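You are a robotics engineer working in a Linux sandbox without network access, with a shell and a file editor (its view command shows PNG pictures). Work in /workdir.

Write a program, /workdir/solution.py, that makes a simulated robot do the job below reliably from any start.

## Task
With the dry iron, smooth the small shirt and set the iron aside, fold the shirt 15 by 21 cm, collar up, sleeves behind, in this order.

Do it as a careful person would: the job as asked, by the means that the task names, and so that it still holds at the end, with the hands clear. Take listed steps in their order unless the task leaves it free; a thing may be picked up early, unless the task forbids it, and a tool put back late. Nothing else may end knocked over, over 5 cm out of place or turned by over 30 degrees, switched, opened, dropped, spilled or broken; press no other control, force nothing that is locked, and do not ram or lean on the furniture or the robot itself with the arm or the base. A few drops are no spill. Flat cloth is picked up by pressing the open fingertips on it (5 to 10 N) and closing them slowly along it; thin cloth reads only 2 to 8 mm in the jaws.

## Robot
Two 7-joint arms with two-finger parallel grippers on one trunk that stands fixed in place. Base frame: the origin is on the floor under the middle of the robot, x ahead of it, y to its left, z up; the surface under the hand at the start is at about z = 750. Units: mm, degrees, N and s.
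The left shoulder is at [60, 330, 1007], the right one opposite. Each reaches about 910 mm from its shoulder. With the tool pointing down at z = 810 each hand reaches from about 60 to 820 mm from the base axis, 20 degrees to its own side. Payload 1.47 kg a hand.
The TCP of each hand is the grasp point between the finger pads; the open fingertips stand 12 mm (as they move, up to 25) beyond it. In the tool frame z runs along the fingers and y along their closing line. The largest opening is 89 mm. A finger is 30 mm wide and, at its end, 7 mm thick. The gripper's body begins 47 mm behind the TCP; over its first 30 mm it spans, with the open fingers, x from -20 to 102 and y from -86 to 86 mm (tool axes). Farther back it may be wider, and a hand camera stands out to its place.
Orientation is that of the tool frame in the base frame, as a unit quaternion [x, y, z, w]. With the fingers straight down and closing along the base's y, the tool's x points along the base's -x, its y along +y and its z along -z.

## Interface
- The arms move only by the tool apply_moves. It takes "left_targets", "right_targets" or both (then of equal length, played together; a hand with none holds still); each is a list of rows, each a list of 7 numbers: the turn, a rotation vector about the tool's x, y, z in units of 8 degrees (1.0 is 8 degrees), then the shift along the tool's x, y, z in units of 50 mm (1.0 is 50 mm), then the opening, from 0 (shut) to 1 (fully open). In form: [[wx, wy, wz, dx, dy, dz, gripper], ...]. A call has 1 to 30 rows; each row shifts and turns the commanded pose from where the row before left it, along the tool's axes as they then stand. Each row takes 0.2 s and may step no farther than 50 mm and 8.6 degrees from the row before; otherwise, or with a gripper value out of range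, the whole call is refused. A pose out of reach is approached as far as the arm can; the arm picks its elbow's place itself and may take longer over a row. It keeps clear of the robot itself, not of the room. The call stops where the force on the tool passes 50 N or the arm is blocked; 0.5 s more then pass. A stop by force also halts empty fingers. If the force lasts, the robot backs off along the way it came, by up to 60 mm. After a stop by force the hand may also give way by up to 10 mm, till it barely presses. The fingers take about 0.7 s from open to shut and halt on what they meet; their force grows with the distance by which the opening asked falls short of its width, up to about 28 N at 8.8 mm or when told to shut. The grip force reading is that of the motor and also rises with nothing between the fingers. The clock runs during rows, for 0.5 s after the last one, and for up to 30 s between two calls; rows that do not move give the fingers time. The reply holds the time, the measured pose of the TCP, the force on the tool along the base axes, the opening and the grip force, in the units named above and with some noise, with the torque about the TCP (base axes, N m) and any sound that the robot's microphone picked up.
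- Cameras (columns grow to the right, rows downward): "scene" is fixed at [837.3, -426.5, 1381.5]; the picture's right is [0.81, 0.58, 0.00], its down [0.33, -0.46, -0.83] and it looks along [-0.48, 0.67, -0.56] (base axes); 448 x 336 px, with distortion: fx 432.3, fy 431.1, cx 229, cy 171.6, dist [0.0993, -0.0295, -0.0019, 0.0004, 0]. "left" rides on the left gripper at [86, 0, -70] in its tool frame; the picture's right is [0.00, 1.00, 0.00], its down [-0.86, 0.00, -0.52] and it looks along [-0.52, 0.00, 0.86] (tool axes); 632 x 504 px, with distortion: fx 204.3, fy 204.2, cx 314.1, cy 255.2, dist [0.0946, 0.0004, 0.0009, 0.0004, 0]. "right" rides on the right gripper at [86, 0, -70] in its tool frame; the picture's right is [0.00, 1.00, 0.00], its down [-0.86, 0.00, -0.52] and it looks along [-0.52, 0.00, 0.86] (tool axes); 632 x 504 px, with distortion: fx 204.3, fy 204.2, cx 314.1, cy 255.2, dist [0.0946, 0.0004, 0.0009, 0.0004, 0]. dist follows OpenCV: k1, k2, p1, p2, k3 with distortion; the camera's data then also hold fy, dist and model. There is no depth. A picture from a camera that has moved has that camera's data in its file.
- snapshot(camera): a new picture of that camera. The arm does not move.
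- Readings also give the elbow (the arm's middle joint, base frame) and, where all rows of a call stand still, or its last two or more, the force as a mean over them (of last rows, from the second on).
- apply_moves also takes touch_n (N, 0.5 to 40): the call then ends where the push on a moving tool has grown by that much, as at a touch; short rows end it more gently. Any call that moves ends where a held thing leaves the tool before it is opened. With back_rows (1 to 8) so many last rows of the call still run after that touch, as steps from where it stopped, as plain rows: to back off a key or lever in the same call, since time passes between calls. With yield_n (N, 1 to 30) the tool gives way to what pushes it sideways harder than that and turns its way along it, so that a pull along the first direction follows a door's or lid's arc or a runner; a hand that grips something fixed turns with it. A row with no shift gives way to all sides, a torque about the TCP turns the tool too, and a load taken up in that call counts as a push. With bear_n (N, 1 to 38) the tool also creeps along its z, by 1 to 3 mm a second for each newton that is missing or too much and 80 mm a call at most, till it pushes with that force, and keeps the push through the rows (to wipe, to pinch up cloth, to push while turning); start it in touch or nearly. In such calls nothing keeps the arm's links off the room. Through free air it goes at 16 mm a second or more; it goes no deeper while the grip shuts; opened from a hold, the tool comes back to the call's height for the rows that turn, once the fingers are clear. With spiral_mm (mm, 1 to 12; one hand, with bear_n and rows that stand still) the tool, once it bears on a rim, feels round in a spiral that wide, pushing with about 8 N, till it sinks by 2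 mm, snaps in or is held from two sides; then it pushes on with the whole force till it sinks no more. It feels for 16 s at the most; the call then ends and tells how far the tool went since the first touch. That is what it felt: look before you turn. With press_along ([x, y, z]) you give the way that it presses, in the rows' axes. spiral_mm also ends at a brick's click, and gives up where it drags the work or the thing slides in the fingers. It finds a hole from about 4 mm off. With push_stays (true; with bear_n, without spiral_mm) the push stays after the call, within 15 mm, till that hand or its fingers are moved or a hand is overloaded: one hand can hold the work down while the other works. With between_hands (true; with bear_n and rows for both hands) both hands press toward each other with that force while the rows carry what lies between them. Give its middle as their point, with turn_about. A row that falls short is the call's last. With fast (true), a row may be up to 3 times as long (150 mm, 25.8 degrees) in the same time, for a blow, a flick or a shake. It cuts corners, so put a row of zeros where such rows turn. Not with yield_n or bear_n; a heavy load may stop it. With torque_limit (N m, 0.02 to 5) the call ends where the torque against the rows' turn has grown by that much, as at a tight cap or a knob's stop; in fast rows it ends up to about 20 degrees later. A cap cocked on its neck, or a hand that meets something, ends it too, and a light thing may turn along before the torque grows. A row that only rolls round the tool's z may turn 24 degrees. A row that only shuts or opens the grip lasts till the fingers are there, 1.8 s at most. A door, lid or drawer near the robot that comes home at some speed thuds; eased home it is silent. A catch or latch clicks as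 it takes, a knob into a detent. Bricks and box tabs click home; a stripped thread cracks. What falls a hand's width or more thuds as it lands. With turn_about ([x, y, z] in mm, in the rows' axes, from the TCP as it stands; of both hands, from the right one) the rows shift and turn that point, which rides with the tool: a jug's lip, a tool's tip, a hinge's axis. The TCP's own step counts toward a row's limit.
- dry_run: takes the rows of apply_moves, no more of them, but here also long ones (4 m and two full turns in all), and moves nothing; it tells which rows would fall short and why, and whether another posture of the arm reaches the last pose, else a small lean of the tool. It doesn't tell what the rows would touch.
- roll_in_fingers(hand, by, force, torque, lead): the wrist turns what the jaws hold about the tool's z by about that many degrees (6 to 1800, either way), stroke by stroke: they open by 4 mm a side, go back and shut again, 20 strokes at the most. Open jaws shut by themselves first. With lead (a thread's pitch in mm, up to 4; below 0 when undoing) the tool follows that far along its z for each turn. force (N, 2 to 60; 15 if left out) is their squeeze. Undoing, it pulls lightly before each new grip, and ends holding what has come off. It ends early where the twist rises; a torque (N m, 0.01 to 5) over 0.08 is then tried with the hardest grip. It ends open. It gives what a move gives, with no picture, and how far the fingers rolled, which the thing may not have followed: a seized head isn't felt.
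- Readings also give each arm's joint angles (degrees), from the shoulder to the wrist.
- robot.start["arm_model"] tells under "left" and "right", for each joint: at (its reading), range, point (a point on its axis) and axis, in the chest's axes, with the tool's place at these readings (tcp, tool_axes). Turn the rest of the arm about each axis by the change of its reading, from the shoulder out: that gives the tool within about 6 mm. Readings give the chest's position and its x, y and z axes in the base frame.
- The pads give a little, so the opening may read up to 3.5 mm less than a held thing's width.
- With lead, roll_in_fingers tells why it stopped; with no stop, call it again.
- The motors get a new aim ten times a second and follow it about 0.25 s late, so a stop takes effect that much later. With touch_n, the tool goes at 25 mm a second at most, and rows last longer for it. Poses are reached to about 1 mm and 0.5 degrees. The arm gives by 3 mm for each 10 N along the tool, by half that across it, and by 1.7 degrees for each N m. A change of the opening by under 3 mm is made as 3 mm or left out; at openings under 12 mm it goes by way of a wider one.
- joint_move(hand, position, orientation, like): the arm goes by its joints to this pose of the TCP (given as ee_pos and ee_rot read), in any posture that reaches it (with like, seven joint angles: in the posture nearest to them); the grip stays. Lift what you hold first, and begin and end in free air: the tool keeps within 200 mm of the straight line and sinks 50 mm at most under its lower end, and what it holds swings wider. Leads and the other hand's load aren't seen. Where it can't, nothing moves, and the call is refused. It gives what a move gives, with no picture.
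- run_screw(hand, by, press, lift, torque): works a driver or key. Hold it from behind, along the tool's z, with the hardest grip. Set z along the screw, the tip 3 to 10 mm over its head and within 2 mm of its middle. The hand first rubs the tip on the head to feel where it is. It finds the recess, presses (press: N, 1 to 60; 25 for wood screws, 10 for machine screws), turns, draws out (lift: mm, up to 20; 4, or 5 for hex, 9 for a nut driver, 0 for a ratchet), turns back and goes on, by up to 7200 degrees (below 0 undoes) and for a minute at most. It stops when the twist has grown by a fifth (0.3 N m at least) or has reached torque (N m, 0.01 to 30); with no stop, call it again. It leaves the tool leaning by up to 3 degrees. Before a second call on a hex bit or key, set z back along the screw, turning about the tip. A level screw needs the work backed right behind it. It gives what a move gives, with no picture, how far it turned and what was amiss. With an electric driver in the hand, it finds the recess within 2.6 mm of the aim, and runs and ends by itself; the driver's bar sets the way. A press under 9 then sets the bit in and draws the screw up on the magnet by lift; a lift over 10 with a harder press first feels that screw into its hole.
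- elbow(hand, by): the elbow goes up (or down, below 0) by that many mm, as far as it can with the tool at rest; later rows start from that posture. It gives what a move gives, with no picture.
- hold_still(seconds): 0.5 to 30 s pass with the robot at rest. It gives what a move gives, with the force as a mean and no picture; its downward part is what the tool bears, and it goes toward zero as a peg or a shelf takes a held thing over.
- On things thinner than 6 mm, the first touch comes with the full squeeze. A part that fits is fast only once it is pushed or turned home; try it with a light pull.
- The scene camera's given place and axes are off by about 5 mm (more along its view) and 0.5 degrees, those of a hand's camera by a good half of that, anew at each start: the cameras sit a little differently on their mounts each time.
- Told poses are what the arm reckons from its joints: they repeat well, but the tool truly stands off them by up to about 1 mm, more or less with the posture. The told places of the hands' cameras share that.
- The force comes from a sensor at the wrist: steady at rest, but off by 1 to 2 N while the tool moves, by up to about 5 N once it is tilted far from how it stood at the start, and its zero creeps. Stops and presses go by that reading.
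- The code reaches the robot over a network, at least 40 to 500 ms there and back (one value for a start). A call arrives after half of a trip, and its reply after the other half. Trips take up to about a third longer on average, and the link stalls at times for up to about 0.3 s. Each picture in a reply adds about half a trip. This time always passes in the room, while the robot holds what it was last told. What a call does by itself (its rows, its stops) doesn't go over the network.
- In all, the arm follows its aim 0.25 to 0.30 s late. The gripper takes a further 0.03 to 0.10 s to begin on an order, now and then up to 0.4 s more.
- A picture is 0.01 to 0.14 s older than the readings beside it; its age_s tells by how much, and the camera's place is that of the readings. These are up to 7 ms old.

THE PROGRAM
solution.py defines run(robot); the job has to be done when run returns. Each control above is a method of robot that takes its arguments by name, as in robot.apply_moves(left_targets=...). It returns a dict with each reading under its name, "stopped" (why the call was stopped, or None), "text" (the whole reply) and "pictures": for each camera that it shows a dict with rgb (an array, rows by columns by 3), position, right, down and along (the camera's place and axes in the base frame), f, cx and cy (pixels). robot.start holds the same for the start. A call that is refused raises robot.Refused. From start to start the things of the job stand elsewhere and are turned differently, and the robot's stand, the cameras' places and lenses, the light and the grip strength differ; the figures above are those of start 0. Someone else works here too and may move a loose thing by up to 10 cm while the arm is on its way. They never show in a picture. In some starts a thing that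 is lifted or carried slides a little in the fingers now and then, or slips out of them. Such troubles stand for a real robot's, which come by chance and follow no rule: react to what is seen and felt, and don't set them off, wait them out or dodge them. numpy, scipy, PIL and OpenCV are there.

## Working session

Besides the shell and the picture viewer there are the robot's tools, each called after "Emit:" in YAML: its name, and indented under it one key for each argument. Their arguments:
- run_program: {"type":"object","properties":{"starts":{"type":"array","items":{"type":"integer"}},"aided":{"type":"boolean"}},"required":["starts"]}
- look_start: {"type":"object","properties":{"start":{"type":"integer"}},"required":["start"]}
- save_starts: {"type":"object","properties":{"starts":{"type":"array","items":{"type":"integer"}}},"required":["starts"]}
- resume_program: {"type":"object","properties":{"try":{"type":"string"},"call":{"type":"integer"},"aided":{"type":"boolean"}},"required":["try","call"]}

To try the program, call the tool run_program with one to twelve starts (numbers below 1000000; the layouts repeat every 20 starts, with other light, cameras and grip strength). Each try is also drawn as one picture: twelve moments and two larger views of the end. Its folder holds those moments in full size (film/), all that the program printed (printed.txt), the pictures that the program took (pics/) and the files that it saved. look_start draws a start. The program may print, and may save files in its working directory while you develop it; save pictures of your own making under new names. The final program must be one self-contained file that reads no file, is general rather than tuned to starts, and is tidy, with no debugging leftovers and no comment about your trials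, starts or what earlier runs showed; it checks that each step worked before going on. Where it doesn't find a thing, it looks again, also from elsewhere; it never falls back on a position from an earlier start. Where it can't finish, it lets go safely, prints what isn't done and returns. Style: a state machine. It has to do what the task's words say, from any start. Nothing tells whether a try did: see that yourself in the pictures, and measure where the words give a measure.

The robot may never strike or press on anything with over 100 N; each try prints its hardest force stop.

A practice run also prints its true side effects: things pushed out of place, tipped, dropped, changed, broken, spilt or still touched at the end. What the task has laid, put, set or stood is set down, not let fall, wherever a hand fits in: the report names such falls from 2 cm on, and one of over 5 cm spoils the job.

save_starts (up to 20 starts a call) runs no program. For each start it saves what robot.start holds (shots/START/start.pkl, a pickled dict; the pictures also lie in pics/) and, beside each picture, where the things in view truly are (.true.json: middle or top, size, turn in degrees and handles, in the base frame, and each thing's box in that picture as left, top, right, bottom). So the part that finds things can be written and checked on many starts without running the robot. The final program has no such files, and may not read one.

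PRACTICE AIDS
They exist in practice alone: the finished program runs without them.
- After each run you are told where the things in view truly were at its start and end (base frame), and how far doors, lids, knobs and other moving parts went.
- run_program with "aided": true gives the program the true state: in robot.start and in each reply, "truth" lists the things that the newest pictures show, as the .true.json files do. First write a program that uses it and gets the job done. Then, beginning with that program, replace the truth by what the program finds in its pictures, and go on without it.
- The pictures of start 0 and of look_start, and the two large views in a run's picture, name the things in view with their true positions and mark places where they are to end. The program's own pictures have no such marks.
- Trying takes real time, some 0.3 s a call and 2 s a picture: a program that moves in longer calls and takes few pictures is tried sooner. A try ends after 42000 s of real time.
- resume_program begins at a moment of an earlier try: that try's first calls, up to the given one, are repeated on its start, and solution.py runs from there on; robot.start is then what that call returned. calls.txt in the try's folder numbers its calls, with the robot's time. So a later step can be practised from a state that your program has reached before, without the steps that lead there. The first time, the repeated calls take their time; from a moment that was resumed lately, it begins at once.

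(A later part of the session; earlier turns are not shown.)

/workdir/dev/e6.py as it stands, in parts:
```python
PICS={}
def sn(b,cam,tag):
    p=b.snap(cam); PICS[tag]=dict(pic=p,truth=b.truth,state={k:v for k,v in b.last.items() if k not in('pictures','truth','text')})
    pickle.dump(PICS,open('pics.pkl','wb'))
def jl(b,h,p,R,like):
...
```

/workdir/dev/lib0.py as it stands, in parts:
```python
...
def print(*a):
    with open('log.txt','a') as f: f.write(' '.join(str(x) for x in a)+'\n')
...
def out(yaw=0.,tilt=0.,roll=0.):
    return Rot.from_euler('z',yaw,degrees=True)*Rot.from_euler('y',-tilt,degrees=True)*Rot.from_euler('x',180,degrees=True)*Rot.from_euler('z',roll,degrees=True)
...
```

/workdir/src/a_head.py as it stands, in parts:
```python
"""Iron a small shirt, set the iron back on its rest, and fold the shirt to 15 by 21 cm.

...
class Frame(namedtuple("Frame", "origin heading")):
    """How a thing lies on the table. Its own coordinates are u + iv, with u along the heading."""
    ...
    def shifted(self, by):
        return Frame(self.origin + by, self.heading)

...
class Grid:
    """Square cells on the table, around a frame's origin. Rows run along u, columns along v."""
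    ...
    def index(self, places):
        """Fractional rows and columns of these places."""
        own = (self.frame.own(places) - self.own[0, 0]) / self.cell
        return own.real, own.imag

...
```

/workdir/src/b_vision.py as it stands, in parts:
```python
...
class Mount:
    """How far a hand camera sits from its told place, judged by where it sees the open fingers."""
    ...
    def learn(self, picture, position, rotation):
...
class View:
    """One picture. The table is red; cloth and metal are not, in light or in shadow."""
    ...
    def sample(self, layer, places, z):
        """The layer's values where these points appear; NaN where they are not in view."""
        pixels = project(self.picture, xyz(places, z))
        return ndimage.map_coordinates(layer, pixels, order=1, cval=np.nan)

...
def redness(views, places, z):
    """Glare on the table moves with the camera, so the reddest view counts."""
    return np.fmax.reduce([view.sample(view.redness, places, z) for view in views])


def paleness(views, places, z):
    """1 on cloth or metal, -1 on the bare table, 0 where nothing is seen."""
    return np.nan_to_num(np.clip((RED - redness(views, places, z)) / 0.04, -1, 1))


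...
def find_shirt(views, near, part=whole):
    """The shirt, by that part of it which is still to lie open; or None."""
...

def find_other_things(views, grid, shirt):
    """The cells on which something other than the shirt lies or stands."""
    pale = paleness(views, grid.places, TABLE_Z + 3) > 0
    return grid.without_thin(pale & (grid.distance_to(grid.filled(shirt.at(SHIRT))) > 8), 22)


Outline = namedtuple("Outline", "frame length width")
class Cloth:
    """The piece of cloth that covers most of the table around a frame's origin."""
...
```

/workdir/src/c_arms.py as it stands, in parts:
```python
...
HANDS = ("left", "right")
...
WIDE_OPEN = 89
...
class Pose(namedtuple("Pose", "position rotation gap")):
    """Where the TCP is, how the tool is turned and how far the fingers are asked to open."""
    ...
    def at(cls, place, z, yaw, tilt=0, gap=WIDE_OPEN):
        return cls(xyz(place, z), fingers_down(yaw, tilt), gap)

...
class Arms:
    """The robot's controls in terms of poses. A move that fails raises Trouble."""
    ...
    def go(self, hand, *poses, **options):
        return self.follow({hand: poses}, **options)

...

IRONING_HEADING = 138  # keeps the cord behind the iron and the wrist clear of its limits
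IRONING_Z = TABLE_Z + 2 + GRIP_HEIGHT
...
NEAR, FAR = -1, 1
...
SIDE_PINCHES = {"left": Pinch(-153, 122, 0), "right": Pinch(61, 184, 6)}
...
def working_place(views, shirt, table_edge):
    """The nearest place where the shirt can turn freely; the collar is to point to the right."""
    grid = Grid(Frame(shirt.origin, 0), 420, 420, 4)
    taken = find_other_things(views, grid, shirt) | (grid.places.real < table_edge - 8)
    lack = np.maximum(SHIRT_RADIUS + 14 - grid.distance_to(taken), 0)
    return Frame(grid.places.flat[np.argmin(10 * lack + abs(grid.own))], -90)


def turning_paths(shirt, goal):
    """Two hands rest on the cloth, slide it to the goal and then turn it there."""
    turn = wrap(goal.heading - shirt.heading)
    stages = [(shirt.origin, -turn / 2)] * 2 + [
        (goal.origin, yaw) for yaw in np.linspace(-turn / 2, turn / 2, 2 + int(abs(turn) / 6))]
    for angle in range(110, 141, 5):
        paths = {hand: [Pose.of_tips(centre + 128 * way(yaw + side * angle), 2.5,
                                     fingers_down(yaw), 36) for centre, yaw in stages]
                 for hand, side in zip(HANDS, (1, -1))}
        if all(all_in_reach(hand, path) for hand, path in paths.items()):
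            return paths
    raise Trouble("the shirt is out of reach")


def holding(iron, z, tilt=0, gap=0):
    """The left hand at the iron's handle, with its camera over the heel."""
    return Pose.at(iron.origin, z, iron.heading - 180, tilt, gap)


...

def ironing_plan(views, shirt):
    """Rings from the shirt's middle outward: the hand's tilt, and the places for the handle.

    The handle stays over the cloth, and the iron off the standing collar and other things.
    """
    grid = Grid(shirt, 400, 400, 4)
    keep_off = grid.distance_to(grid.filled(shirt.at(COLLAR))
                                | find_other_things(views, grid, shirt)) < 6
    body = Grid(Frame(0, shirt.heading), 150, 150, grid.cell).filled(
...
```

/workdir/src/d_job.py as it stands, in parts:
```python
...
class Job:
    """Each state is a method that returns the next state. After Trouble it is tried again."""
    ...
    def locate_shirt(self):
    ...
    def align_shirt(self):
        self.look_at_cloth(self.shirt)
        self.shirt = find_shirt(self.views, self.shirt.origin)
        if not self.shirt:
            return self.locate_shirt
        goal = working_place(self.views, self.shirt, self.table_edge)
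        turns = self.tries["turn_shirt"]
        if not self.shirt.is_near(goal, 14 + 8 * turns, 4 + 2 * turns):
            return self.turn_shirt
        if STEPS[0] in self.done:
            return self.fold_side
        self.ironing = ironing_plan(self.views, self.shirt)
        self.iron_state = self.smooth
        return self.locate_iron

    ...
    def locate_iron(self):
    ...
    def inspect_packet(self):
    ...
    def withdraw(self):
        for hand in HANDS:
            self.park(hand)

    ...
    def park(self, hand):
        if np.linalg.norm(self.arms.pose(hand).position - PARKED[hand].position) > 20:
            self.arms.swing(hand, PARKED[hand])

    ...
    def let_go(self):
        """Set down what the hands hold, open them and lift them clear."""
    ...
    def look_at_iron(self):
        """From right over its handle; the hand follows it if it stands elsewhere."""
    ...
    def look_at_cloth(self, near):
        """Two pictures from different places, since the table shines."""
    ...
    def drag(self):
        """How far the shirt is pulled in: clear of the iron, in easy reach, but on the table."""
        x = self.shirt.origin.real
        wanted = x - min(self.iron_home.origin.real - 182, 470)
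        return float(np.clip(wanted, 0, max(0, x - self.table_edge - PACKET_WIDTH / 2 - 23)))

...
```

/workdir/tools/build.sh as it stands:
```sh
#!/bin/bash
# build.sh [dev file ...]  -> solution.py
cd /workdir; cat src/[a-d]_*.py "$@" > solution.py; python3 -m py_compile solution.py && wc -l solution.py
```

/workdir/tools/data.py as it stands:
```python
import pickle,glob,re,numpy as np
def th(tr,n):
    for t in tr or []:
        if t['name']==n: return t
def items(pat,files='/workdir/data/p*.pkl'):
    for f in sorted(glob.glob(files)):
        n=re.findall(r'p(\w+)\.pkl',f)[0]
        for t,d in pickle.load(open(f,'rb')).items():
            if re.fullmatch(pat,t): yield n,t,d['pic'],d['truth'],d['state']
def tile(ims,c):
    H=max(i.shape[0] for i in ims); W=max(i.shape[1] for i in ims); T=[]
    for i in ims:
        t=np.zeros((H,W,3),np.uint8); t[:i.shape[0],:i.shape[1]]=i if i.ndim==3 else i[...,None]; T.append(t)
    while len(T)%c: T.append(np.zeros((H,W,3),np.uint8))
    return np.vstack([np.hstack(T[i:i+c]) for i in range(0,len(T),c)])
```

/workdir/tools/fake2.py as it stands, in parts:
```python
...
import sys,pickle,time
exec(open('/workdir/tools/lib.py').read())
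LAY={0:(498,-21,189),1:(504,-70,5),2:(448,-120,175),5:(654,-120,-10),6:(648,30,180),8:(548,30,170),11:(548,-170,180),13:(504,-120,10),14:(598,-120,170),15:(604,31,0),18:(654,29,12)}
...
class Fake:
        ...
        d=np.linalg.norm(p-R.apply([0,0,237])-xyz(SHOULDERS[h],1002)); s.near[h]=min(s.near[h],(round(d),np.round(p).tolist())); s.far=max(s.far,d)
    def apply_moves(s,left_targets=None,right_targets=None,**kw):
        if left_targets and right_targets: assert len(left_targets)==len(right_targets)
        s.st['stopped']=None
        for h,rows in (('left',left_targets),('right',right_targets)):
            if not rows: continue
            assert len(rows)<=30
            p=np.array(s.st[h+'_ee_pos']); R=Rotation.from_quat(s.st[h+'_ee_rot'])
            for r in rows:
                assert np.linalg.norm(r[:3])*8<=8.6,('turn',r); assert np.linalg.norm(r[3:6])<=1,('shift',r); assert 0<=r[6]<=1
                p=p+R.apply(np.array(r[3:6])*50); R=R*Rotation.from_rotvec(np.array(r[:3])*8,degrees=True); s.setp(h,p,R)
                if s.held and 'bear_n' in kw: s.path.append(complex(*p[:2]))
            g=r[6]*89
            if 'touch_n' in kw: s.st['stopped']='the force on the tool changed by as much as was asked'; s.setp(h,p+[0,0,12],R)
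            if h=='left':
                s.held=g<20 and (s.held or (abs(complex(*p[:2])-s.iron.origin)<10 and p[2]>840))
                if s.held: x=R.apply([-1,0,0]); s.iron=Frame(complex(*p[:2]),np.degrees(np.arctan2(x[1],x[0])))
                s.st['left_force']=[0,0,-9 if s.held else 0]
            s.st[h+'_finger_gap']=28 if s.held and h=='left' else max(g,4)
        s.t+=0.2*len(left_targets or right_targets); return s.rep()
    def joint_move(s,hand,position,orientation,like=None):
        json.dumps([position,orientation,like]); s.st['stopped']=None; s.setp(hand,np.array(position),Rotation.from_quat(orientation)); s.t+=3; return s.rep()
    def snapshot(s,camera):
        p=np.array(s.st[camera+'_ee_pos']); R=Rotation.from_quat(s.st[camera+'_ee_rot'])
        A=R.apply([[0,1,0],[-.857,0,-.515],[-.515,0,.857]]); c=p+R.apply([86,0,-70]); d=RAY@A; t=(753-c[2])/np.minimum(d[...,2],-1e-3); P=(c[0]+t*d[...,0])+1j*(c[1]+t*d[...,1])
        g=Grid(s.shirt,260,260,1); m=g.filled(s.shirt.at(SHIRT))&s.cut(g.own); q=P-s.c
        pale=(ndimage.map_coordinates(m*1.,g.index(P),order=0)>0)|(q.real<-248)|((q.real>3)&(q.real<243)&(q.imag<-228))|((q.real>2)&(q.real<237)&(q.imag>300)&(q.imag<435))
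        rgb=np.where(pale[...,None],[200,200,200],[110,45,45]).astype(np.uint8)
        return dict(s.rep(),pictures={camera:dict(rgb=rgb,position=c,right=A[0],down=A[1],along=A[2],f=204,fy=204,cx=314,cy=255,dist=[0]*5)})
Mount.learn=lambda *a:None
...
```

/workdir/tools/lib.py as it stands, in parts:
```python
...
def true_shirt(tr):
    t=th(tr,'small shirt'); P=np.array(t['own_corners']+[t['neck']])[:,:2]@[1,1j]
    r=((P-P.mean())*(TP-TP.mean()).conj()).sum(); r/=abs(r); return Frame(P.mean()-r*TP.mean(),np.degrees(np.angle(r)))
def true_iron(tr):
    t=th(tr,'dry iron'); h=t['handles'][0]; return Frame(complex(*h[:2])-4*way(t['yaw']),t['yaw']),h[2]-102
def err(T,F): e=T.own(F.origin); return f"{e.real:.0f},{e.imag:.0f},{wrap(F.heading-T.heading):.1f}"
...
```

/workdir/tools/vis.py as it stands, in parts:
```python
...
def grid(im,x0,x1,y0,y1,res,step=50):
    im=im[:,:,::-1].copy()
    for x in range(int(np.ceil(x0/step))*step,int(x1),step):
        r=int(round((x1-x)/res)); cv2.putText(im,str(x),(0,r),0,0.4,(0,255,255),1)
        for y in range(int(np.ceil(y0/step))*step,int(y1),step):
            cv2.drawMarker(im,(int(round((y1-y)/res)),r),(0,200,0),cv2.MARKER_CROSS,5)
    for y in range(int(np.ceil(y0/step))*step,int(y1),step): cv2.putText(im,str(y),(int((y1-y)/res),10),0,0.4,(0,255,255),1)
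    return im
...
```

View /workdir/out/a.png

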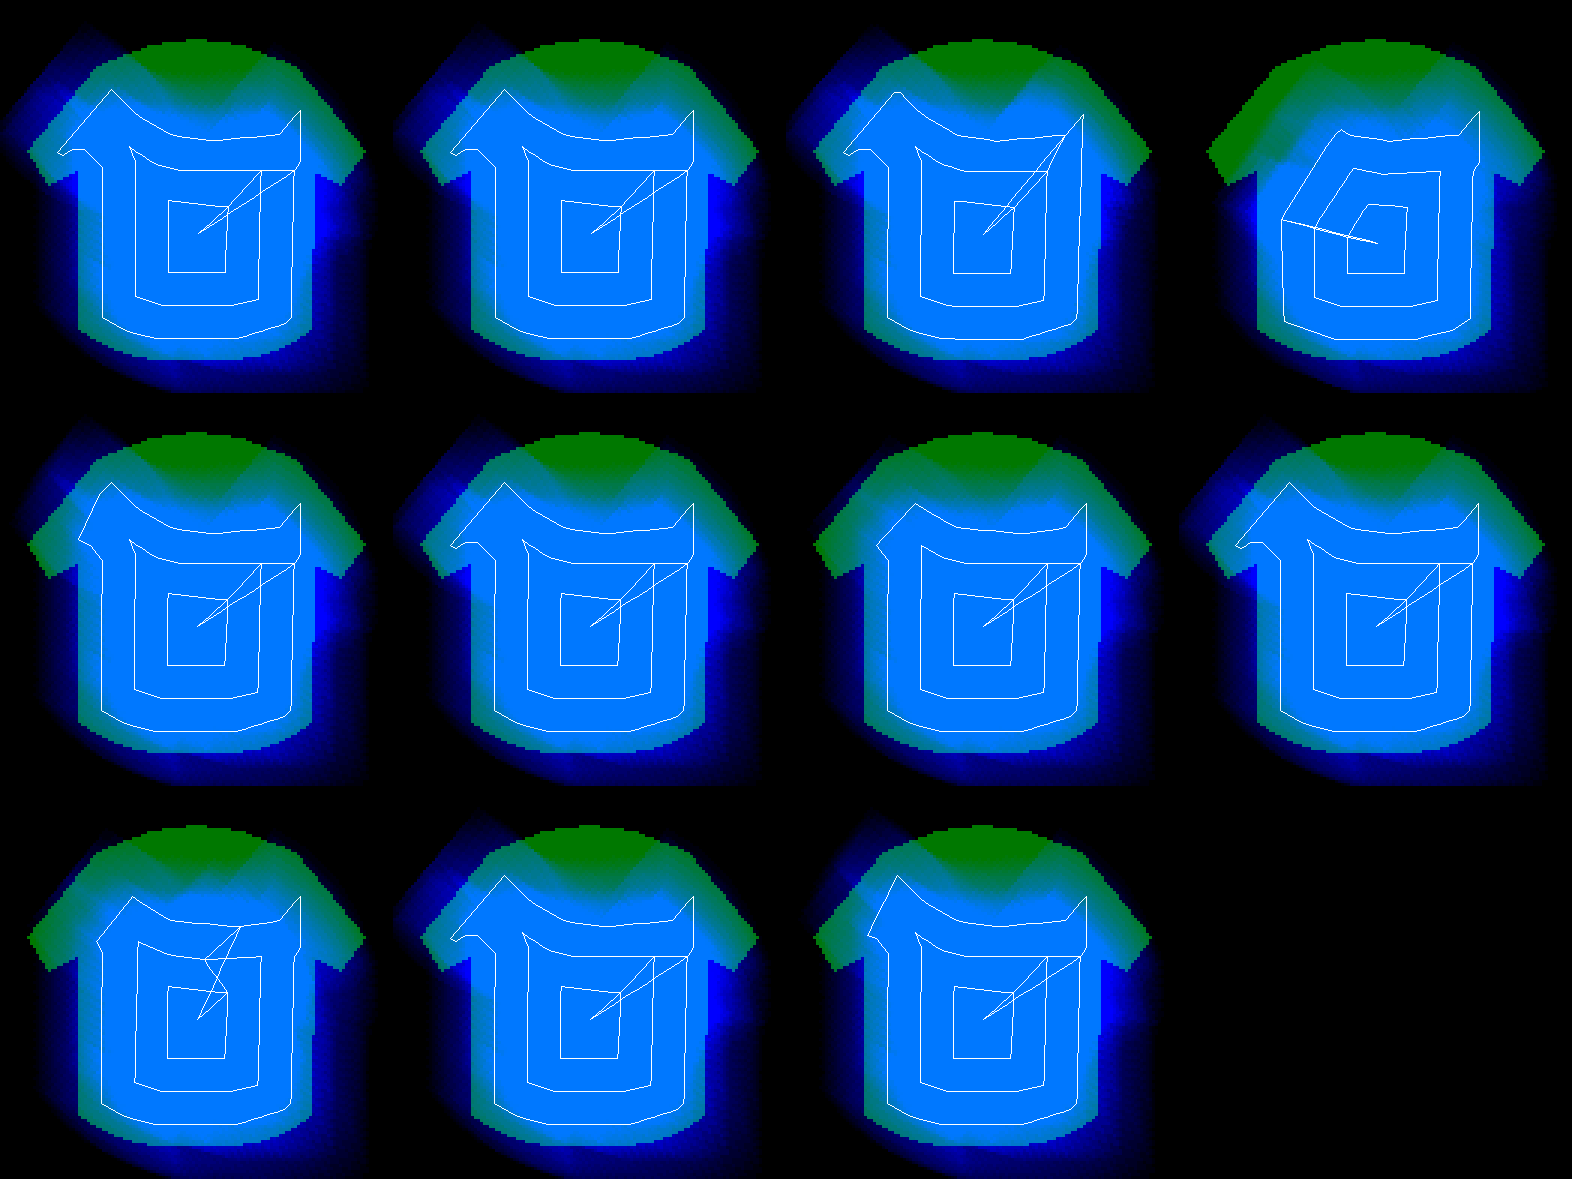

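```bash
cd /workdir; python3 - <<'E'
p='src/b_vision.py'; s=open(p).read()
s=s.replace('''def find_other_things(views, grid, shirt):
    """The cells on which something other than the shirt lies or stands."""
    pale = paleness(views, grid.places, TABLE_Z + 3) > 0
''','''def find_other_things(views, grid, shirt, table_edge):
    """The cells of the table on which something other than the shirt lies or stands."""
    pale = (paleness(views, grid.places, TABLE_Z + 3) > 0) & (grid.places.real > table_edge)
''')
open(p,'w').write(s)
p='src/c_arms.py'; s=open(p).read()
s=s.replace("find_other_things(views, grid, shirt)","find_other_things(views, grid, shirt, table_edge)").replace("def ironing_plan(views, shirt)","def ironing_plan(views, shirt, table_edge)")
s=s.replace("SHIRT_RADIUS + 14 - grid","SHIRT_RADIUS + 18 - grid").replace("table_edge - 8)","table_edge - 12)")
open(p,'w').write(s)
p='src/d_job.py'; s=open(p).read()
s=s.replace("ironing_plan(self.views, self.shirt)","ironing_plan(self.views, self.shirt, self.table_edge)")
open(p,'w').write(s)
E
cat > dev/log.py <<'E'


# ======== development logging (never part of the final program)
import pickle, time, traceback
T0 = time.time(); PICS = {}; NOW = dict(state='', job=None, truth=None)
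def log(*a):
    with open('log.txt', 'a') as f: f.write(' '.join(str(x) for x in a) + '\n')
def th(tr, n):
    for t in tr or []:
        if t['name'] == n: return t
def truth_str():
    tr, job, o = NOW['truth'], NOW['job'], ''
    t = th(tr, 'small shirt')
    if t and job and job.shirt:
        P = np.array(t['own_corners'] + [t['neck']]); w = job.shirt.own(P[:, 0] + 1j * P[:, 1])
        o += ' S' + ' '.join(f'{a.real:.0f},{a.imag:.0f},{z - 750:.0f}' for a, z in zip(w, P[:, 2])) + f" top{t['top_z']:.0f}"
    t = th(tr, 'dry iron')
    if t and 'fold' not in NOW['state']: o += f" I{[round(v) for v in t['handles'][0]]} y{t['yaw']:.0f} t{t['tilt']}"
    return o
class Proxy:
    def __init__(s, r): s.r = r; s.start = r.start; s.Refused = r.Refused; s.n = 0
    def __getattr__(s, name):
        def call(**kw):
            try: r = getattr(s.r, name)(**kw)
            except s.Refused as e: log('   REFUSED', name, kw.get('hand'), kw.get('position'), e); raise
            s.n += 1; NOW['truth'] = r.get('truth')
            hs = [h for h in HANDS if h + '_targets' in kw or kw.get('hand') == h]
            o = f"  {s.n} t{r['time_s']} {name[:4]}"
            if name == 'snapshot':
                h = kw['camera']; tag = f"{h[0]}_{s.n}_{NOW['state']}"; o += ' ' + tag
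                job = NOW['job']
                PICS[tag] = dict(pic=r['pictures'][h], truth=r.get('truth'), state=dict({k: v for k, v in r.items() if k not in ('pictures', 'truth', 'text')}, shirt=job and job.shirt and tuple(job.shirt), edge=job and job.table_edge))
                pickle.dump(PICS, open('pics.pkl', 'wb'))
            for h in hs:
                o += f" {h[0].upper()}{[round(v) for v in r[h + '_ee_pos']]} F{r[h + '_force']} g{r[h + '_finger_gap']}".replace(', ', ',')
                if name == 'joint_move' or r['stopped']: o += f" q{[round(v) for v in r[h + '_joint angles']]}".replace(', ', ',')
            if r['stopped']: o += ' STOP ' + str(r['stopped'])[:90]
            for l in r['text'].split('\n'):
                if any(w in l for w in ('out of reach', 'short', 'sound', 'heard', 'thud', 'clear of')): o += ' TEXT ' + l[:200]
            log(o + truth_str()); return r
        return call
def traced(name):
    f = getattr(Job, name)
    def g(self):
        NOW['state'] = name; NOW['job'] = self; log(f'== {name} real {time.time() - T0:.0f}')
        try: r = f(self)
        except Trouble as e: log('   TROUBLE', e); raise
        log(f'   -> shirt {self.shirt and (np.round(self.shirt.origin), round(self.shirt.heading, 1))} iron {self.iron and (np.round(self.iron.origin), self.iron.heading)}'.replace('np.complex128', '').replace('np.float64', '').replace('np.int64', '') + truth_str()); return r
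    g.__name__ = name; setattr(Job, name, g)
for _n in 'locate_shirt align_shirt turn_shirt locate_iron take_iron smooth locate_rest put_iron fold_side inspect_side tuck_in fold_in_half inspect_packet withdraw give_up'.split(): traced(_n)
def main(robot): Job(robot).run()
def run(robot):
    try: main(Proxy(robot))
    except Exception: log(traceback.format_exc()); print(traceback.format_exc()[-400:])
E
cat > dev/ghost.py <<'E'
_tips = Pose.of_tips
Pose.of_tips = classmethod(lambda c, p, h, r, g: _tips(p, h + 32, r, g))
_follow = Arms.follow
def follow(s, paths, speed=220, **o): o.pop('bear_n', 0); return _follow(s, paths, speed, **o)
Arms.follow = follow
Job.empty_hands = lambda s, h: []
_hm = Cloth.has_moved
Cloth.has_moved = lambda s, v: log('   has_moved', _hm(s, v))
def main(robot):
    j = Job(robot)
    def t(f, *a):
        try: f(*a)
        except Trouble as e: log('   GHOST TROUBLE', e); j.let_go()
    j.locate_shirt(); j.align_shirt(); goal = working_place(j.views, j.shirt, j.table_edge); log('goal', goal, 'edge', j.table_edge)
    t(j.turn_shirt); j.look_at_cloth(j.shirt); j.shirt = goal
    j.locate_iron(); j.iron_home = j.look_at_iron().frame; log('home', j.iron_home)
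    j.arms.go("left", holding(j.iron.shifted(-60), 1000, gap=WIDE_OPEN)); j.park('left')
    for j.side in (NEAR, FAR):
        log('== fold', j.side); j.look_at_cloth(j.shirt); t(j.lay_over, SIDE_PINCHES, 70, j.drag() * (j.side == NEAR))
    j.look_at_cloth(j.shirt); s = j.shirt
    j.cloth.outline = lambda: Outline(Frame(s.at(-3), s.heading), 0, 0)
    t(j.fold_in_half); j.inspect_packet(); j.withdraw()
E
python3 tools/fake2.py 0 5 2>&1 | tail; tools/build.sh dev/log.py dev/ghost.py
```

```text
0 (498, -21, 189)  goal (-0+24j) edge -249 tilt 10 rows 228 cover 0.955 >1s 0.929 max 12s
 line 70 drag 90 tilt [0, 0] line 73 drag 0 tilt [0, 0] half left 0 -2,0,-0.0
The shirt measures 144 by 204 mm.
   calls 108 t 244 cpu 3 near {'left': (286, [286.0, 156.0, 784.0]), 'right': (272, [325.0, -301.0, 992.0])} far 700
5 (654, -120, -10)  goal (-0+20j) edge -246 tilt 30 rows 196 cover 0.911 >1s 0.860 max 12s
 line 70 drag 148 tilt [0, 0] line 71 drag 0 tilt [0, 0] half left 25 -2,-1,-0.1
The shirt measures 144 by 206 mm.
   calls 107 t 239 cpu 3 near {'left': (334, [431.0, 263.0, 948.0]), 'right': (269, [330.0, -205.0, 985.0])} far 727
1159 solution.py
```

Emit:
run_program:
  starts: [2,5,6,11,13,18,0,14]
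  aided: true

```text
start 2: the program ran to its end; ended at 9 s after 3 calls; force stops 0; side effects: none; picture: runs/010_start2/film.png
truly, at the start (base frame, mm): dry iron middle [568.0, 250.0, 816.0], turned 0.0 degrees; small shirt middle [448.0, -120.0, 752.0], its own corners (two of the hem, then the upper outer ends) [[632.0, 27.0, 751.0], [621.0, -280.0, 752.0], [275.0, -245.0, 753.0], [284.0, 17.0, 753.0]], the middle of its top edge [247.0, -113.0, 756.0], 100% lying open; heat dial of the iron middle [616.0, 252.0, 876.0], turned to 270.0 degrees (shut 0.0, open 270.0); socket switch middle [518.0, 372.0, 797.0], turned to 11.0 degrees (shut -11.0, open 11.0); iron plug middle [585.0, 372.0, 800.0], turned 0.0 degrees; iron rest middle [568.0, 250.0, 755.0], turned -88.0 degrees
truly, at the end (base frame, mm): dry iron middle [568.0, 250.0, 816.0], turned 0.0 degrees; small shirt middle [448.0, -120.0, 752.0], its own corners (two of the hem, then the upper outer ends) [[632.0, 27.0, 751.0], [621.0, -280.0, 752.0], [275.0, -245.0, 753.0], [284.0, 17.0, 753.0]], the middle of its top edge [247.0, -113.0, 756.0], 100% lying open; socket switch middle [518.0, 372.0, 797.0], turned to 11.0 degrees (shut -11.0, open 11.0); iron plug middle [585.0, 372.0, 800.0], turned 0.0 degrees; heat dial of the iron middle [616.0, 252.0, 876.0], turned to 270.0 degrees (shut 0.0, open 270.0); plastic hanger middle [700.0, 558.0, 1147.0], turned -90.0 degrees; iron rest middle [568.0, 250.0, 755.0], turned -88.0 degrees
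truly, parts that move: heat dial of the iron turns from 0 (shut) to 270 (open) degrees: 270 at the start, 270 to 270 on the way, 270 at the end; socket switch turns from -11 (shut) to 11 (open) degrees: 11 at the start, 11 to 11 on the way, 11 at the end
le "solution.py", line 752, in locate_shirt
    views = [self.arms.look("right")]
             ~~~~~~~~~~~~~~^^^^^^^^^
  File "solution.py", line 529, in look
    self.reading = self.robot.snapshot(camera=hand)
                   ~~~~~~~~~~~~~~~~~~~^^^^^^^^^^^^^
  File "solution.py", line 1111, in call
    o = f"  {s.n} t{r['time_s']} {name[:4]}"
                    ~^^^^^^^^^^
KeyError: 'time_s'

start 5: the program ran to its end; ended at 10 s after 3 calls; force stops 0; side effects: none; picture: runs/010_start5/film.png
truly, at the start (base frame, mm): dry iron middle [768.0, 250.0, 816.0], turned 0.0 degrees; small shirt middle [654.0, -120.0, 752.0], its own corners (two of the hem, then the upper outer ends) [[509.0, -306.0, 751.0], [447.0, -5.0, 751.0], [792.0, 43.0, 754.0], [845.0, -215.0, 754.0]], the middle of its top edge [850.0, -79.0, 756.0], 100% lying open
truly, at the end (base frame, mm): dry iron middle [768.0, 250.0, 816.0], turned 0.0 degrees; small shirt middle [654.0, -120.0, 752.0], its own corners (two of the hem, then the upper outer ends) [[509.0, -306.0, 751.0], [447.0, -5.0, 751.0], [792.0, 43.0, 754.0], [845.0, -215.0, 754.0]], the middle of its top edge [850.0, -79.0, 756.0], 100% lying open
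le "solution.py", line 752, in locate_shirt
    views = [self.arms.look("right")]
             ~~~~~~~~~~~~~~^^^^^^^^^
  File "solution.py", line 529, in look
    self.reading = self.robot.snapshot(camera=hand)
                   ~~~~~~~~~~~~~~~~~~~^^^^^^^^^^^^^
  File "solution.py", line 1111, in call
    o = f"  {s.n} t{r['time_s']} {name[:4]}"
                    ~^^^^^^^^^^
KeyError: 'time_s'

start 6: the program ran to its end; ended at 8 s after 3 calls; force stops 0; side effects: none; picture: runs/010_start6/film.png
truly, at the start (base frame, mm): dry iron middle [768.0, 400.0, 816.0], turned 0.0 degrees; small shirt middle [648.0, 30.0, 752.0], its own corners (two of the hem, then the upper outer ends) [[851.0, 150.0, 751.0], [797.0, -152.0, 751.0], [459.0, -70.0, 753.0], [505.0, 189.0, 754.0]], the middle of its top edge [450.0, 66.0, 756.0], 100% lying open
truly, at the end (base frame, mm): dry iron middle [768.0, 400.0, 816.0], turned 0.0 degrees; small shirt middle [648.0, 30.0, 752.0], its own corners (two of the hem, then the upper outer ends) [[851.0, 150.0, 751.0], [797.0, -152.0, 751.0], [459.0, -70.0, 753.0], [505.0, 189.0, 754.0]], the middle of its top edge [450.0, 66.0, 756.0], 100% lying open
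le "solution.py", line 752, in locate_shirt
    views = [self.arms.look("right")]
             ~~~~~~~~~~~~~~^^^^^^^^^
  File "solution.py", line 529, in look
    self.reading = self.robot.snapshot(camera=hand)
                   ~~~~~~~~~~~~~~~~~~~^^^^^^^^^^^^^
  File "solution.py", line 1111, in call
    o = f"  {s.n} t{r['time_s']} {name[:4]}"
                    ~^^^^^^^^^^
KeyError: 'time_s'

start 11: the program ran to its end; ended at 9 s after 3 calls; force stops 0; side effects: none; picture: runs/010_start11/film.png
truly, at the start (base frame, mm): dry iron middle [668.0, 200.0, 816.0], turned 0.0 degrees; small shirt middle [548.0, -170.0, 752.0], its own corners (two of the hem, then the upper outer ends) [[727.0, -17.0, 751.0], [727.0, -324.0, 751.0], [379.0, -301.0, 753.0], [380.0, -38.0, 753.0]], the middle of its top edge [347.0, -170.0, 756.0], 100% lying open; socket switch middle [618.0, 322.0, 797.0], turned to 11.0 degrees (shut -11.0, open 11.0); heat dial of the iron middle [716.0, 202.0, 876.0], turned to 270.0 degrees (shut 0.0, open 270.0); iron plug middle [685.0, 322.0, 800.0], turned 0.0 degrees; iron rest middle [668.0, 200.0, 755.0], turned -88.0 degrees; handkerchief middle [676.0, -526.0, 751.0], its own corners [[551.0, -395.0, 751.0], [542.0, -633.0, 752.0], [784.0, -646.0, 752.0], [794.0, -409.0, 751.0]], 100% lying open
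truly, at the end (base frame, mm): dry iron middle [668.0, 200.0, 816.0], turned 0.0 degrees; small shirt middle [548.0, -170.0, 752.0], its own corners (two of the hem, then the upper outer ends) [[727.0, -17.0, 751.0], [727.0, -324.0, 751.0], [379.0, -301.0, 753.0], [380.0, -38.0, 753.0]], the middle of its top edge [347.0, -170.0, 756.0], 100% lying open; socket switch middle [618.0, 322.0, 797.0], turned to 11.0 degrees (shut -11.0, open 11.0); heat dial of the iron middle [716.0, 202.0, 876.0], turned to 270.0 degrees (shut 0.0, open 270.0)
truly, parts that move: socket switch turns from -11 (shut) to 11 (open) degrees: 11 at the start, 11 to 11 on the way, 11 at the end; heat dial of the iron turns from 0 (shut) to 270 (open) degrees: 270 at the start, 270 to 270 on the way, 270 at the end
le "solution.py", line 752, in locate_shirt
    views = [self.arms.look("right")]
             ~~~~~~~~~~~~~~^^^^^^^^^
  File "solution.py", line 529, in look
    self.reading = self.robot.snapshot(camera=hand)
                   ~~~~~~~~~~~~~~~~~~~^^^^^^^^^^^^^
  File "solution.py", line 1111, in call
    o = f"  {s.n} t{r['time_s']} {name[:4]}"
                    ~^^^^^^^^^^
KeyError: 'time_s'

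start 13: the program ran to its end; ended at 8 s after 3 calls; force stops 0; side effects: none; picture: runs/010_start13/film.png
truly, at the start (base frame, mm): dry iron middle [618.0, 250.0, 816.0], turned 0.0 degrees; small shirt middle [504.0, -120.0, 752.0], its own corners (two of the hem, then the upper outer ends) [[333.0, -284.0, 751.0], [315.0, 23.0, 751.0], [663.0, 21.0, 753.0], [679.0, -241.0, 754.0]], the middle of its top edge [704.0, -108.0, 756.0], 100% lying open; socket switch middle [568.0, 372.0, 797.0], turned to 11.0 degrees (shut -11.0, open 11.0); heat dial of the iron middle [666.0, 252.0, 876.0], turned to 270.0 degrees (shut 0.0, open 270.0); iron plug middle [635.0, 372.0, 800.0], turned 0.0 degrees; iron rest middle [618.0, 250.0, 755.0], turned -88.0 degrees
truly, at the end (base frame, mm): dry iron middle [618.0, 250.0, 816.0], turned 0.0 degrees; small shirt middle [504.0, -120.0, 752.0], its own corners (two of the hem, then the upper outer ends) [[333.0, -284.0, 751.0], [315.0, 23.0, 751.0], [663.0, 21.0, 753.0], [679.0, -241.0, 754.0]], the middle of its top edge [704.0, -108.0, 756.0], 100% lying open; socket switch middle [568.0, 372.0, 797.0], turned to 11.0 degrees (shut -11.0, open 11.0); iron plug middle [635.0, 372.0, 800.0], turned 0.0 degrees; heat dial of the iron middle [666.0, 252.0, 876.0], turned to 270.0 degrees (shut 0.0, open 270.0)
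truly, parts that move: socket switch turns from -11 (shut) to 11 (open) degrees: 11 at the start, 11 to 11 on the way, 11 at the end; heat dial of the iron turns from 0 (shut) to 270 (open) degrees: 270 at the start, 270 to 270 on the way, 270 at the end
le "solution.py", line 752, in locate_shirt
    views = [self.arms.look("right")]
             ~~~~~~~~~~~~~~^^^^^^^^^
  File "solution.py", line 529, in look
    self.reading = self.robot.snapshot(camera=hand)
                   ~~~~~~~~~~~~~~~~~~~^^^^^^^^^^^^^
  File "solution.py", line 1111, in call
    o = f"  {s.n} t{r['time_s']} {name[:4]}"
                    ~^^^^^^^^^^
KeyError: 'time_s'

start 18: the program ran to its end; ended at 8 s after 3 calls; force stops 0; side effects: none; picture: runs/010_start18/film.png
truly, at the start (base frame, mm): dry iron middle [768.0, 400.0, 816.0], turned 0.0 degrees; small shirt middle [654.0, 29.0, 752.0], its own corners (two of the hem, then the upper outer ends) [[449.0, -89.0, 751.0], [505.0, 213.0, 751.0], [843.0, 128.0, 753.0], [795.0, -130.0, 753.0]], the middle of its top edge [851.0, -7.0, 756.0], 100% lying open; heat dial of the iron middle [816.0, 402.0, 876.0], turned to 270.0 degrees (shut 0.0, open 270.0); socket switch middle [718.0, 522.0, 797.0], turned to 11.0 degrees (shut -11.0, open 11.0); iron rest middle [768.0, 400.0, 755.0], turned -88.0 degrees
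truly, at the end (base frame, mm): dry iron middle [768.0, 400.0, 816.0], turned 0.0 degrees; small shirt middle [654.0, 29.0, 752.0], its own corners (two of the hem, then the upper outer ends) [[449.0, -89.0, 751.0], [505.0, 213.0, 751.0], [843.0, 128.0, 753.0], [795.0, -130.0, 753.0]], the middle of its top edge [851.0, -7.0, 756.0], 100% lying open
truly, parts that move: heat dial of the iron turns from 0 (shut) to 270 (open) degrees: 270 at the start, 270 to 270 on the way, 270 at the end; socket switch turns from -11 (shut) to 11 (open) degrees: 11 at the start, 11 to 11 on the way, 11 at the end
le "solution.py", line 752, in locate_shirt
    views = [self.arms.look("right")]
             ~~~~~~~~~~~~~~^^^^^^^^^
  File "solution.py", line 529, in look
    self.reading = self.robot.snapshot(camera=hand)
                   ~~~~~~~~~~~~~~~~~~~^^^^^^^^^^^^^
  File "solution.py", line 1111, in call
    o = f"  {s.n} t{r['time_s']} {name[:4]}"
                    ~^^^^^^^^^^
KeyError: 'time_s'

start 0: the program ran to its end; ended at 10 s after 3 calls; force stops 0; side effects: none; picture: runs/010_start0/film.png
truly, at the start (base frame, mm): dry iron middle [618.0, 350.0, 816.0], turned 0.0 degrees; small shirt middle [498.0, -21.0, 752.0], its own corners (two of the hem, then the upper outer ends) [[651.0, 159.0, 751.0], [699.0, -144.0, 751.0], [352.0, -177.0, 753.0], [311.0, 83.0, 753.0]], the middle of its top edge [299.0, -52.0, 756.0], 100% lying open; socket switch middle [568.0, 472.0, 797.0], turned to 11.0 degrees (shut -11.0, open 11.0); heat dial of the iron middle [666.0, 352.0, 876.0], turned to 270.0 degrees (shut 0.0, open 270.0); iron plug middle [635.0, 472.0, 800.0], turned 0.0 degrees; iron rest middle [618.0, 350.0, 755.0],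 turned -88.0 degrees; plastic hanger middle [750.0, 658.0, 1147.0], turned -90.0 degrees; handkerchief middle [626.0, -376.0, 751.0], its own corners [[501.0, -245.0, 751.0], [492.0, -483.0, 752.0], [734.0, -496.0, 752.0], [744.0, -259.0, 751.0]], 100% lying open
truly, at the end (base frame, mm): dry iron middle [618.0, 350.0, 816.0], turned 0.0 degrees; small shirt middle [498.0, -21.0, 752.0], its own corners (two of the hem, then the upper outer ends) [[651.0, 159.0, 751.0], [699.0, -144.0, 751.0], [352.0, -177.0, 753.0], [311.0, 83.0, 753.0]], the middle of its top edge [299.0, -52.0, 756.0], 100% lying open; socket switch middle [568.0, 472.0, 797.0], turned to 11.0 degrees (shut -11.0, open 11.0); iron plug middle [635.0, 472.0, 800.0], turned 0.0 degrees; heat dial of the iron middle [666.0, 352.0, 876.0], turned to 270.0 degrees (shut 0.0, open 270.0); iron rest middle [618.0, 350.0, 755.0], turned -88.0 degrees
truly, parts that move: socket switch turns from -11 (shut) to 11 (open) degrees: 11 at the start, 11 to 11 on the way, 11 at the end; heat dial of the iron turns from 0 (shut) to 270 (open) degrees: 270 at the start, 270 to 270 on the way, 270 at the end
le "solution.py", line 752, in locate_shirt
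    views = [self.arms.look("right")]
             ~~~~~~~~~~~~~~^^^^^^^^^
  File "solution.py", line 529, in look
    self.reading = self.robot.snapshot(camera=hand)
                   ~~~~~~~~~~~~~~~~~~~^^^^^^^^^^^^^
  File "solution.py", line 1111, in call
    o = f"  {s.n} t{r['time_s']} {name[:4]}"
                    ~^^^^^^^^^^
KeyError: 'time_s'

start 14: the program ran to its end; ended at 10 s after 3 calls; force stops 0; side effects: none; picture: runs/010_start14/film.png
truly, at the start (base frame, mm): dry iron middle [718.0, 250.0, 816.0], turned 0.0 degrees; small shirt middle [598.0, -120.0, 752.0], its own corners (two of the hem, then the upper outer ends) [[799.0, 5.0, 751.0], [751.0, -299.0, 751.0], [411.0, -224.0, 753.0], [452.0, 36.0, 753.0]], the middle of its top edge [399.0, -89.0, 756.0], 100% lying open
truly, at the end (base frame, mm): dry iron middle [718.0, 250.0, 816.0], turned 0.0 degrees; small shirt middle [598.0, -120.0, 752.0], its own corners (two of the hem, then the upper outer ends) [[799.0, 5.0, 751.0], [751.0, -299.0, 751.0], [411.0, -224.0, 753.0], [452.0, 36.0, 753.0]], the middle of its top edge [399.0, -89.0, 756.0], 100% lying open
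le "solution.py", line 752, in locate_shirt
    views = [self.arms.look("right")]
             ~~~~~~~~~~~~~~^^^^^^^^^
  File "solution.py", line 529, in look
    self.reading = self.robot.snapshot(camera=hand)
                   ~~~~~~~~~~~~~~~~~~~^^^^^^^^^^^^^
  File "solution.py", line 1111, in call
    o = f"  {s.n} t{r['time_s']} {name[:4]}"
                    ~^^^^^^^^^^
KeyError: 'time_s'
```

```bash
cd /workdir; python3 - <<'E'
p='src/c_arms.py'; s=open(p).read()
s=s.replace('''        self.reading = self.robot.snapshot(camera=hand)
        picture, pose, mount = self.reading["pictures"][hand], self.pose(hand), self.mounts[hand]
''','''        picture = self.robot.snapshot(camera=hand)["pictures"][hand]
        pose, mount = self.pose(hand), self.mounts[hand]
''')
open(p,'w').write(s)
p='dev/log.py'; s=open(p).read()
s=s.replace("s.n += 1; NOW['truth'] = r.get('truth')","s.n += 1; NOW['truth'] = r.get('truth'); reply = r; r = s.last = {**s.last, 'stopped': None, 'text': '', **r}")
s=s.replace("s.n = 0\n","s.n = 0; s.last = r.start\n").replace("log(o + truth_str()); return r","log(o + truth_str()); return reply").replace("[-400:]","[-150:]")
open(p,'w').write(s)
E
tools/build.sh dev/log.py dev/ghost.py
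```

```text
1159 solution.py
```

Emit:
run_program:
  starts: [2]
  aided: true

```text
start 2: the program ran to its end; ended at 158 s after 78 calls; force stops 0; side effects: none; picture: runs/011_start2/film.png
truly, at the start (base frame, mm): dry iron middle [568.0, 250.0, 816.0], turned 0.0 degrees; small shirt middle [448.0, -120.0, 752.0], its own corners (two of the hem, then the upper outer ends) [[632.0, 27.0, 751.0], [621.0, -280.0, 752.0], [275.0, -245.0, 753.0], [284.0, 17.0, 753.0]], the middle of its top edge [247.0, -113.0, 756.0], 100% lying open; heat dial of the iron middle [616.0, 252.0, 876.0], turned to 270.0 degrees (shut 0.0, open 270.0); socket switch middle [518.0, 372.0, 797.0], turned to 11.0 degrees (shut -11.0, open 11.0); iron plug middle [585.0, 372.0, 800.0], turned 0.0 degrees; iron rest middle [568.0, 250.0, 755.0], turned -88.0 degrees
truly, at the end (base frame, mm): dry iron middle [568.0, 250.0, 816.0], turned 0.0 degrees; small shirt middle [448.0, -120.0, 752.0], its own corners (two of the hem, then the upper outer ends) [[632.0, 27.0, 751.0], [621.0, -280.0, 752.0], [275.0, -245.0, 753.0], [284.0, 17.0, 753.0]], the middle of its top edge [247.0, -113.0, 756.0], 100% lying open; ironing basin middle [313.0, -640.0, 780.0], turned -95.0 degrees; socket switch middle [518.0, 372.0, 797.0], turned to 11.0 degrees (shut -11.0, open 11.0); handkerchief middle [576.0, -476.0, 751.0], its own corners [[451.0, -345.0, 751.0], [442.0, -583.0, 752.0], [684.0, -596.0, 752.0], [694.0, -359.0, 751.0]], 100% lying open; yellow duster middle [514.0, -700.0, 753.0], its own corners [[445.0, -626.0, 753.0], [442.0, -764.0, 754.0], [579.0, -772.0, 753.0], [582.0, -634.0, 755.0]], 100% lying open; water spray bottle middle [515.0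, -815.0, 862.0], turned 180.0 degrees; heat dial of the iron middle [616.0, 252.0, 876.0], turned to 270.0 degrees (shut 0.0, open 270.0); plastic hanger middle [700.0, 558.0, 1147.0], turned -90.0 degrees; iron rest middle [568.0, 250.0, 755.0], turned -88.0 degrees
truly, parts that move: heat dial of the iron turns from 0 (shut) to 270 (open) degrees: 270 at the start, 270 to 270 on the way, 270 at the end; socket switch turns from -11 (shut) to 11 (open) degrees: 11 at the start, 11 to 11 on the way, 11 at the end
The shirt measures 444 by 491 mm.
```

```bash
cd /workdir; sed 's/ S-\?[0-9].*//; s/ F\[[^]]*\]//g' runs/011_start2/log.txt | cut -c1-260
```

```text
== locate_shirt real 0
  1 t3.4 join L[280,480,1000] g88.9 q[-33,-43,-1,148,0,75,-34] I[544, 252, 861] y0 t0
  2 t8.3 join R[410,-70,1050] g88.9 q[46,-25,0,136,-29,49,61] I[544, 252, 861] y0 t0
  3 t8.3 snap r_3_locate_shirt I[544, 252, 861] y0 t0
   -> shirt ((453-118j), (177.9)) iron None
== align_shirt real 30
  4 t11.2 appl L[280,480,1000] g88.9 R[330,-224,986] g88.9
  5 t11.2 snap r_5_align_shirt
  6 t14.2 appl L[280,480,1000] g88.9 R[334,-54,985] g88.9
  7 t14.2 snap r_7_align_shirt
   -> shirt ((451-118j), (178.1)) iron None
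goal Frame(origin=np.complex128(499.2943221677494-94.27605124157753j), heading=-90) edge 200.58910123887546
== turn_shirt real 51
  8 t17.3 join R[335,-215,950] g88.9 q[24,-34,-1,150,-1,64,70]
  9 t20.3 join L[508,43,950] g88.9 q[-2,16,38,104,-11,64,-6]
  10 t22.5 appl L[508,-4,898] g88.9 R[334,-171,899] g88.9
  11 t22.5 snap l_11_turn_shirt
  12 t22.5 snap r_12_turn_shirt
   has_moved True
  13 t25.4 appl L[507,-3,837] g36.1 R[334,-171,836] g36.1
  14 t26.8 appl L[507,-4,812] g36.1 R[335,-170,811] g36.1
  15 t32.0 appl L[383,-42,808] g36.1 R[556,-210,809] g36.1
  16 t33.4 appl L[382,-41,925] g36.1 R[556,-211,925] g36.1
   -> shirt ((451-118j), (178.1)) iron None
  17 t36.8 appl L[280,479,1000] g88.9 R[331,-223,985] g88.5
  18 t36.8 snap r_18_turn_shirt
  19 t39.8 appl L[281,480,1001] g88.9 R[332,-55,985] g88.5
  20 t39.8 snap r_20_turn_shirt
== locate_iron real 137
  21 t43.0 join R[320,-501,1000] g88.5 q[-36,-44,-3,152,8,60,-42]
  22 t44.8 join L[521,330,1070] g88.9 q[-2,-26,2,137,1,38,-1]
  23 t44.8 snap l_23_locate_iron
  24 t50.0 join L[536,249,1001] g88.9 q[-71,15,88,109,-16,71,-158]
   -> shirt ((499-94j), -90) iron ((536+249j), (0))
  25 t51.2 appl L[536,249,921] g88.9
  26 t51.2 snap l_26_locate_iron
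home Frame(origin=np.complex128(543.5163012337+247.76747857742254j), heading=np.int64(3))
  27 t53.9 appl L[484,249,1000] g88.9
  28 t57.6 join L[280,480,1000] g88.9 q[-34,-43,-1,147,0,76,-34]
== fold -1
  29 t59.9 appl L[280,480,1000] g88.9 R[330,-199,986] g88.5
  30 t59.9 snap r_30_locate_iron
  31 t62.3 appl L[280,480,1000] g88.9 R[380,-29,986] g88.5
  32 t62.3 snap r_32_locate_iron
  33 t66.7 join R[293,-200,950] g88.5 q[28,-42,1,155,1,67,118]
  34 t69.0 join L[354,104,950] g88.9 q[36,-18,1,138,0,60,-53]
  35 t70.2 appl L[354,58,898] g88.9 R[292,-155,898] g88.5
  36 t70.2 snap l_36_locate_iron
  37 t70.2 snap r_37_locate_iron
   has_moved True
  38 t72.9 appl L[354,58,837] g46.4 R[293,-155,836] g45.6
  39 t74.3 appl L[354,59,810] g46.4 R[292,-156,811] g45.6
  40 t77.3 appl L[377,58,809] g0.0 R[315,-155,808] g0.0
  41 t79.5 appl L[240,59,816] g0.0 R[178,-156,816] g0.0
  42 t82.7 appl L[344,59,821] g0.0 R[400,-155,821] g0.0
  43 t84.7 appl L[360,58,881] g27.0 R[416,-155,881] g27.0
  44 t86.0 appl L[360,58,925] g27.0 R[416,-155,925] g27.0
== fold 1
  45 t90.4 appl L[282,479,1000] g88.5 R[330,-199,985] g88.5
  46 t90.4 snap r_46_locate_iron
  47 t93.4 appl L[280,480,1000] g88.5 R[330,-31,985] g88.5
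  48 t93.4 snap r_48_locate_iron
  49 t97.2 join R[568,-200,951] g88.5 q[-25,15,43,106,-11,64,112]
  50 t100.1 join L[507,105,950] g88.5 q[-8,8,37,112,-6,61,-59]
  51 t102.2 appl L[506,57,899] g88.5 R[569,-156,898] g88.5
  52 t102.2 snap l_52_locate_iron
  53 t102.2 snap r_53_locate_iron
   has_moved True
  54 t104.8 appl L[507,59,836] g46.0 R[569,-155,836] g45.6
  55 t106.2 appl L[506,59,810] g46.0 R[568,-156,810] g45.6
  56 t109.2 appl L[483,59,808] g0.0 R[546,-155,809] g0.0
  57 t112.4 appl L[379,59,821] g0.0 R[324,-156,822] g0.0
  58 t114.4 appl L[362,59,881] g27.0 R[306,-156,881] g27.0
  59 t116.4 appl L[363,59,925] g27.0 R[306,-156,924] g27.0
  60 t120.7 appl L[280,479,1001] g88.9 R[330,-199,985] g88.5
  61 t120.7 snap r_61_locate_iron
  62 t123.7 appl L[279,480,1000] g88.9 R[330,-30,986] g88.5
  63 t123.7 snap r_63_locate_iron
== fold_in_half real 383
  64 t128.0 join R[320,-499,1000] g88.5 q[-36,-44,-2,152,9,61,-42]
  65 t131.9 join L[362,-245,950] g88.9 q[61,38,2,66,-1,76,63]
  66 t133.1 appl L[361,-290,907] g88.9
  67 t133.1 snap l_67_fold_in_half
   has_moved True
  68 t135.9 appl L[361,-291,841] g46.0
  69 t137.3 appl L[362,-290,818] g46.0
  70 t139.9 appl L[361,-291,815] g0.0
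  71 t144.4 appl L[362,135,825] g0.0
  72 t146.4 appl L[360,174,920] g36.1
  73 t147.4 appl L[361,174,926] g36.1
   -> shirt ((362-94j), -90) iron ((544+248j), (3))
== inspect_packet real 448
  74 t151.0 appl L[280,479,1000] g88.9 R[331,-96,986] g88.5
  75 t151.0 snap r_75_inspect_packet
  76 t153.4 appl L[280,480,999] g88.9 R[331,76,984] g88.5
  77 t153.4 snap r_77_inspect_packet
   -> shirt ((362-94j), -90) iron ((544+248j), (3))
== withdraw real 468
  78 t157.4 join R[320,-499,1000] g88.5 q[-36,-44,-2,152,9,60,-42]
   -> shirt ((362-94j), -90) iron ((544+248j), (3))
```

```bash
cd /workdir; cp runs/011_start2/pics.pkl data/g2.pkl; cat >> tools/lib.py <<'E'
def load(f):
    """views of a logged run, in order"""
    M={}; out={}
    for t,d in pickle.load(open(f,'rb')).items():
        h={'l':'left','r':'right'}[t[0]]; st=d['state']; m=M.setdefault(h,Mount()); R=Rotation.from_quat(st[h+'_ee_rot']); op=st[h+'_finger_gap']>87
        if op: m.learn(d['pic'],np.array(st[h+'_ee_pos']),R)
        v=View(d['pic'],BEHIND_OPEN_GRIPPER if op else BEHIND_HELD_IRON,R.apply(m.offset)); v.truth=d['truth']; v.st=st; v.tag=t; out[int(t.split('_')[1])]=v
    return out
def top(v,grid,z=753):
    im=np.dstack([np.nan_to_num(v.sample(v.picture['rgb'][...,i].astype(float),grid.places,z)) for i in range(3)]).astype(np.uint8); return im[::-1,::-1]
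def show(ims,c,name='a'): cv2.imwrite(f'/workdir/out/{name}.png',tile([np.ascontiguousarray(i) for i in ims],c)[...,::-1])
E
cat > /tmp/a.py <<'E'
exec(open('/workdir/tools/lib.py').read())
V=load('/workdir/data/g2.pkl'); views=[V[5],V[7]]; S=find_shirt(views,450-120j); edge=V[5].st['edge']
g=Grid(Frame(S.origin,0),420,420,2); o=find_other_things(views,g,S,edge)
red=lambda vs:np.nan_to_num(np.clip(redness(vs,g.places,753)*600+40,0,255)).astype(np.uint8)[::-1,::-1]
C=Cloth(views,S,edge)
m=ndimage.map_coordinates(C.mask*1.,C.grid.index(g.places),order=0)
show([top(V[5],g),top(V[7],g),red(views),np.dstack([o*255,m*255,m*0]).astype(np.uint8)[::-1,::-1],top(V[11],g),top(V[12],g),red([V[11]]),red([V[12]])],4)
E
python3 /tmp/a.py
```

```text
(no output)
```

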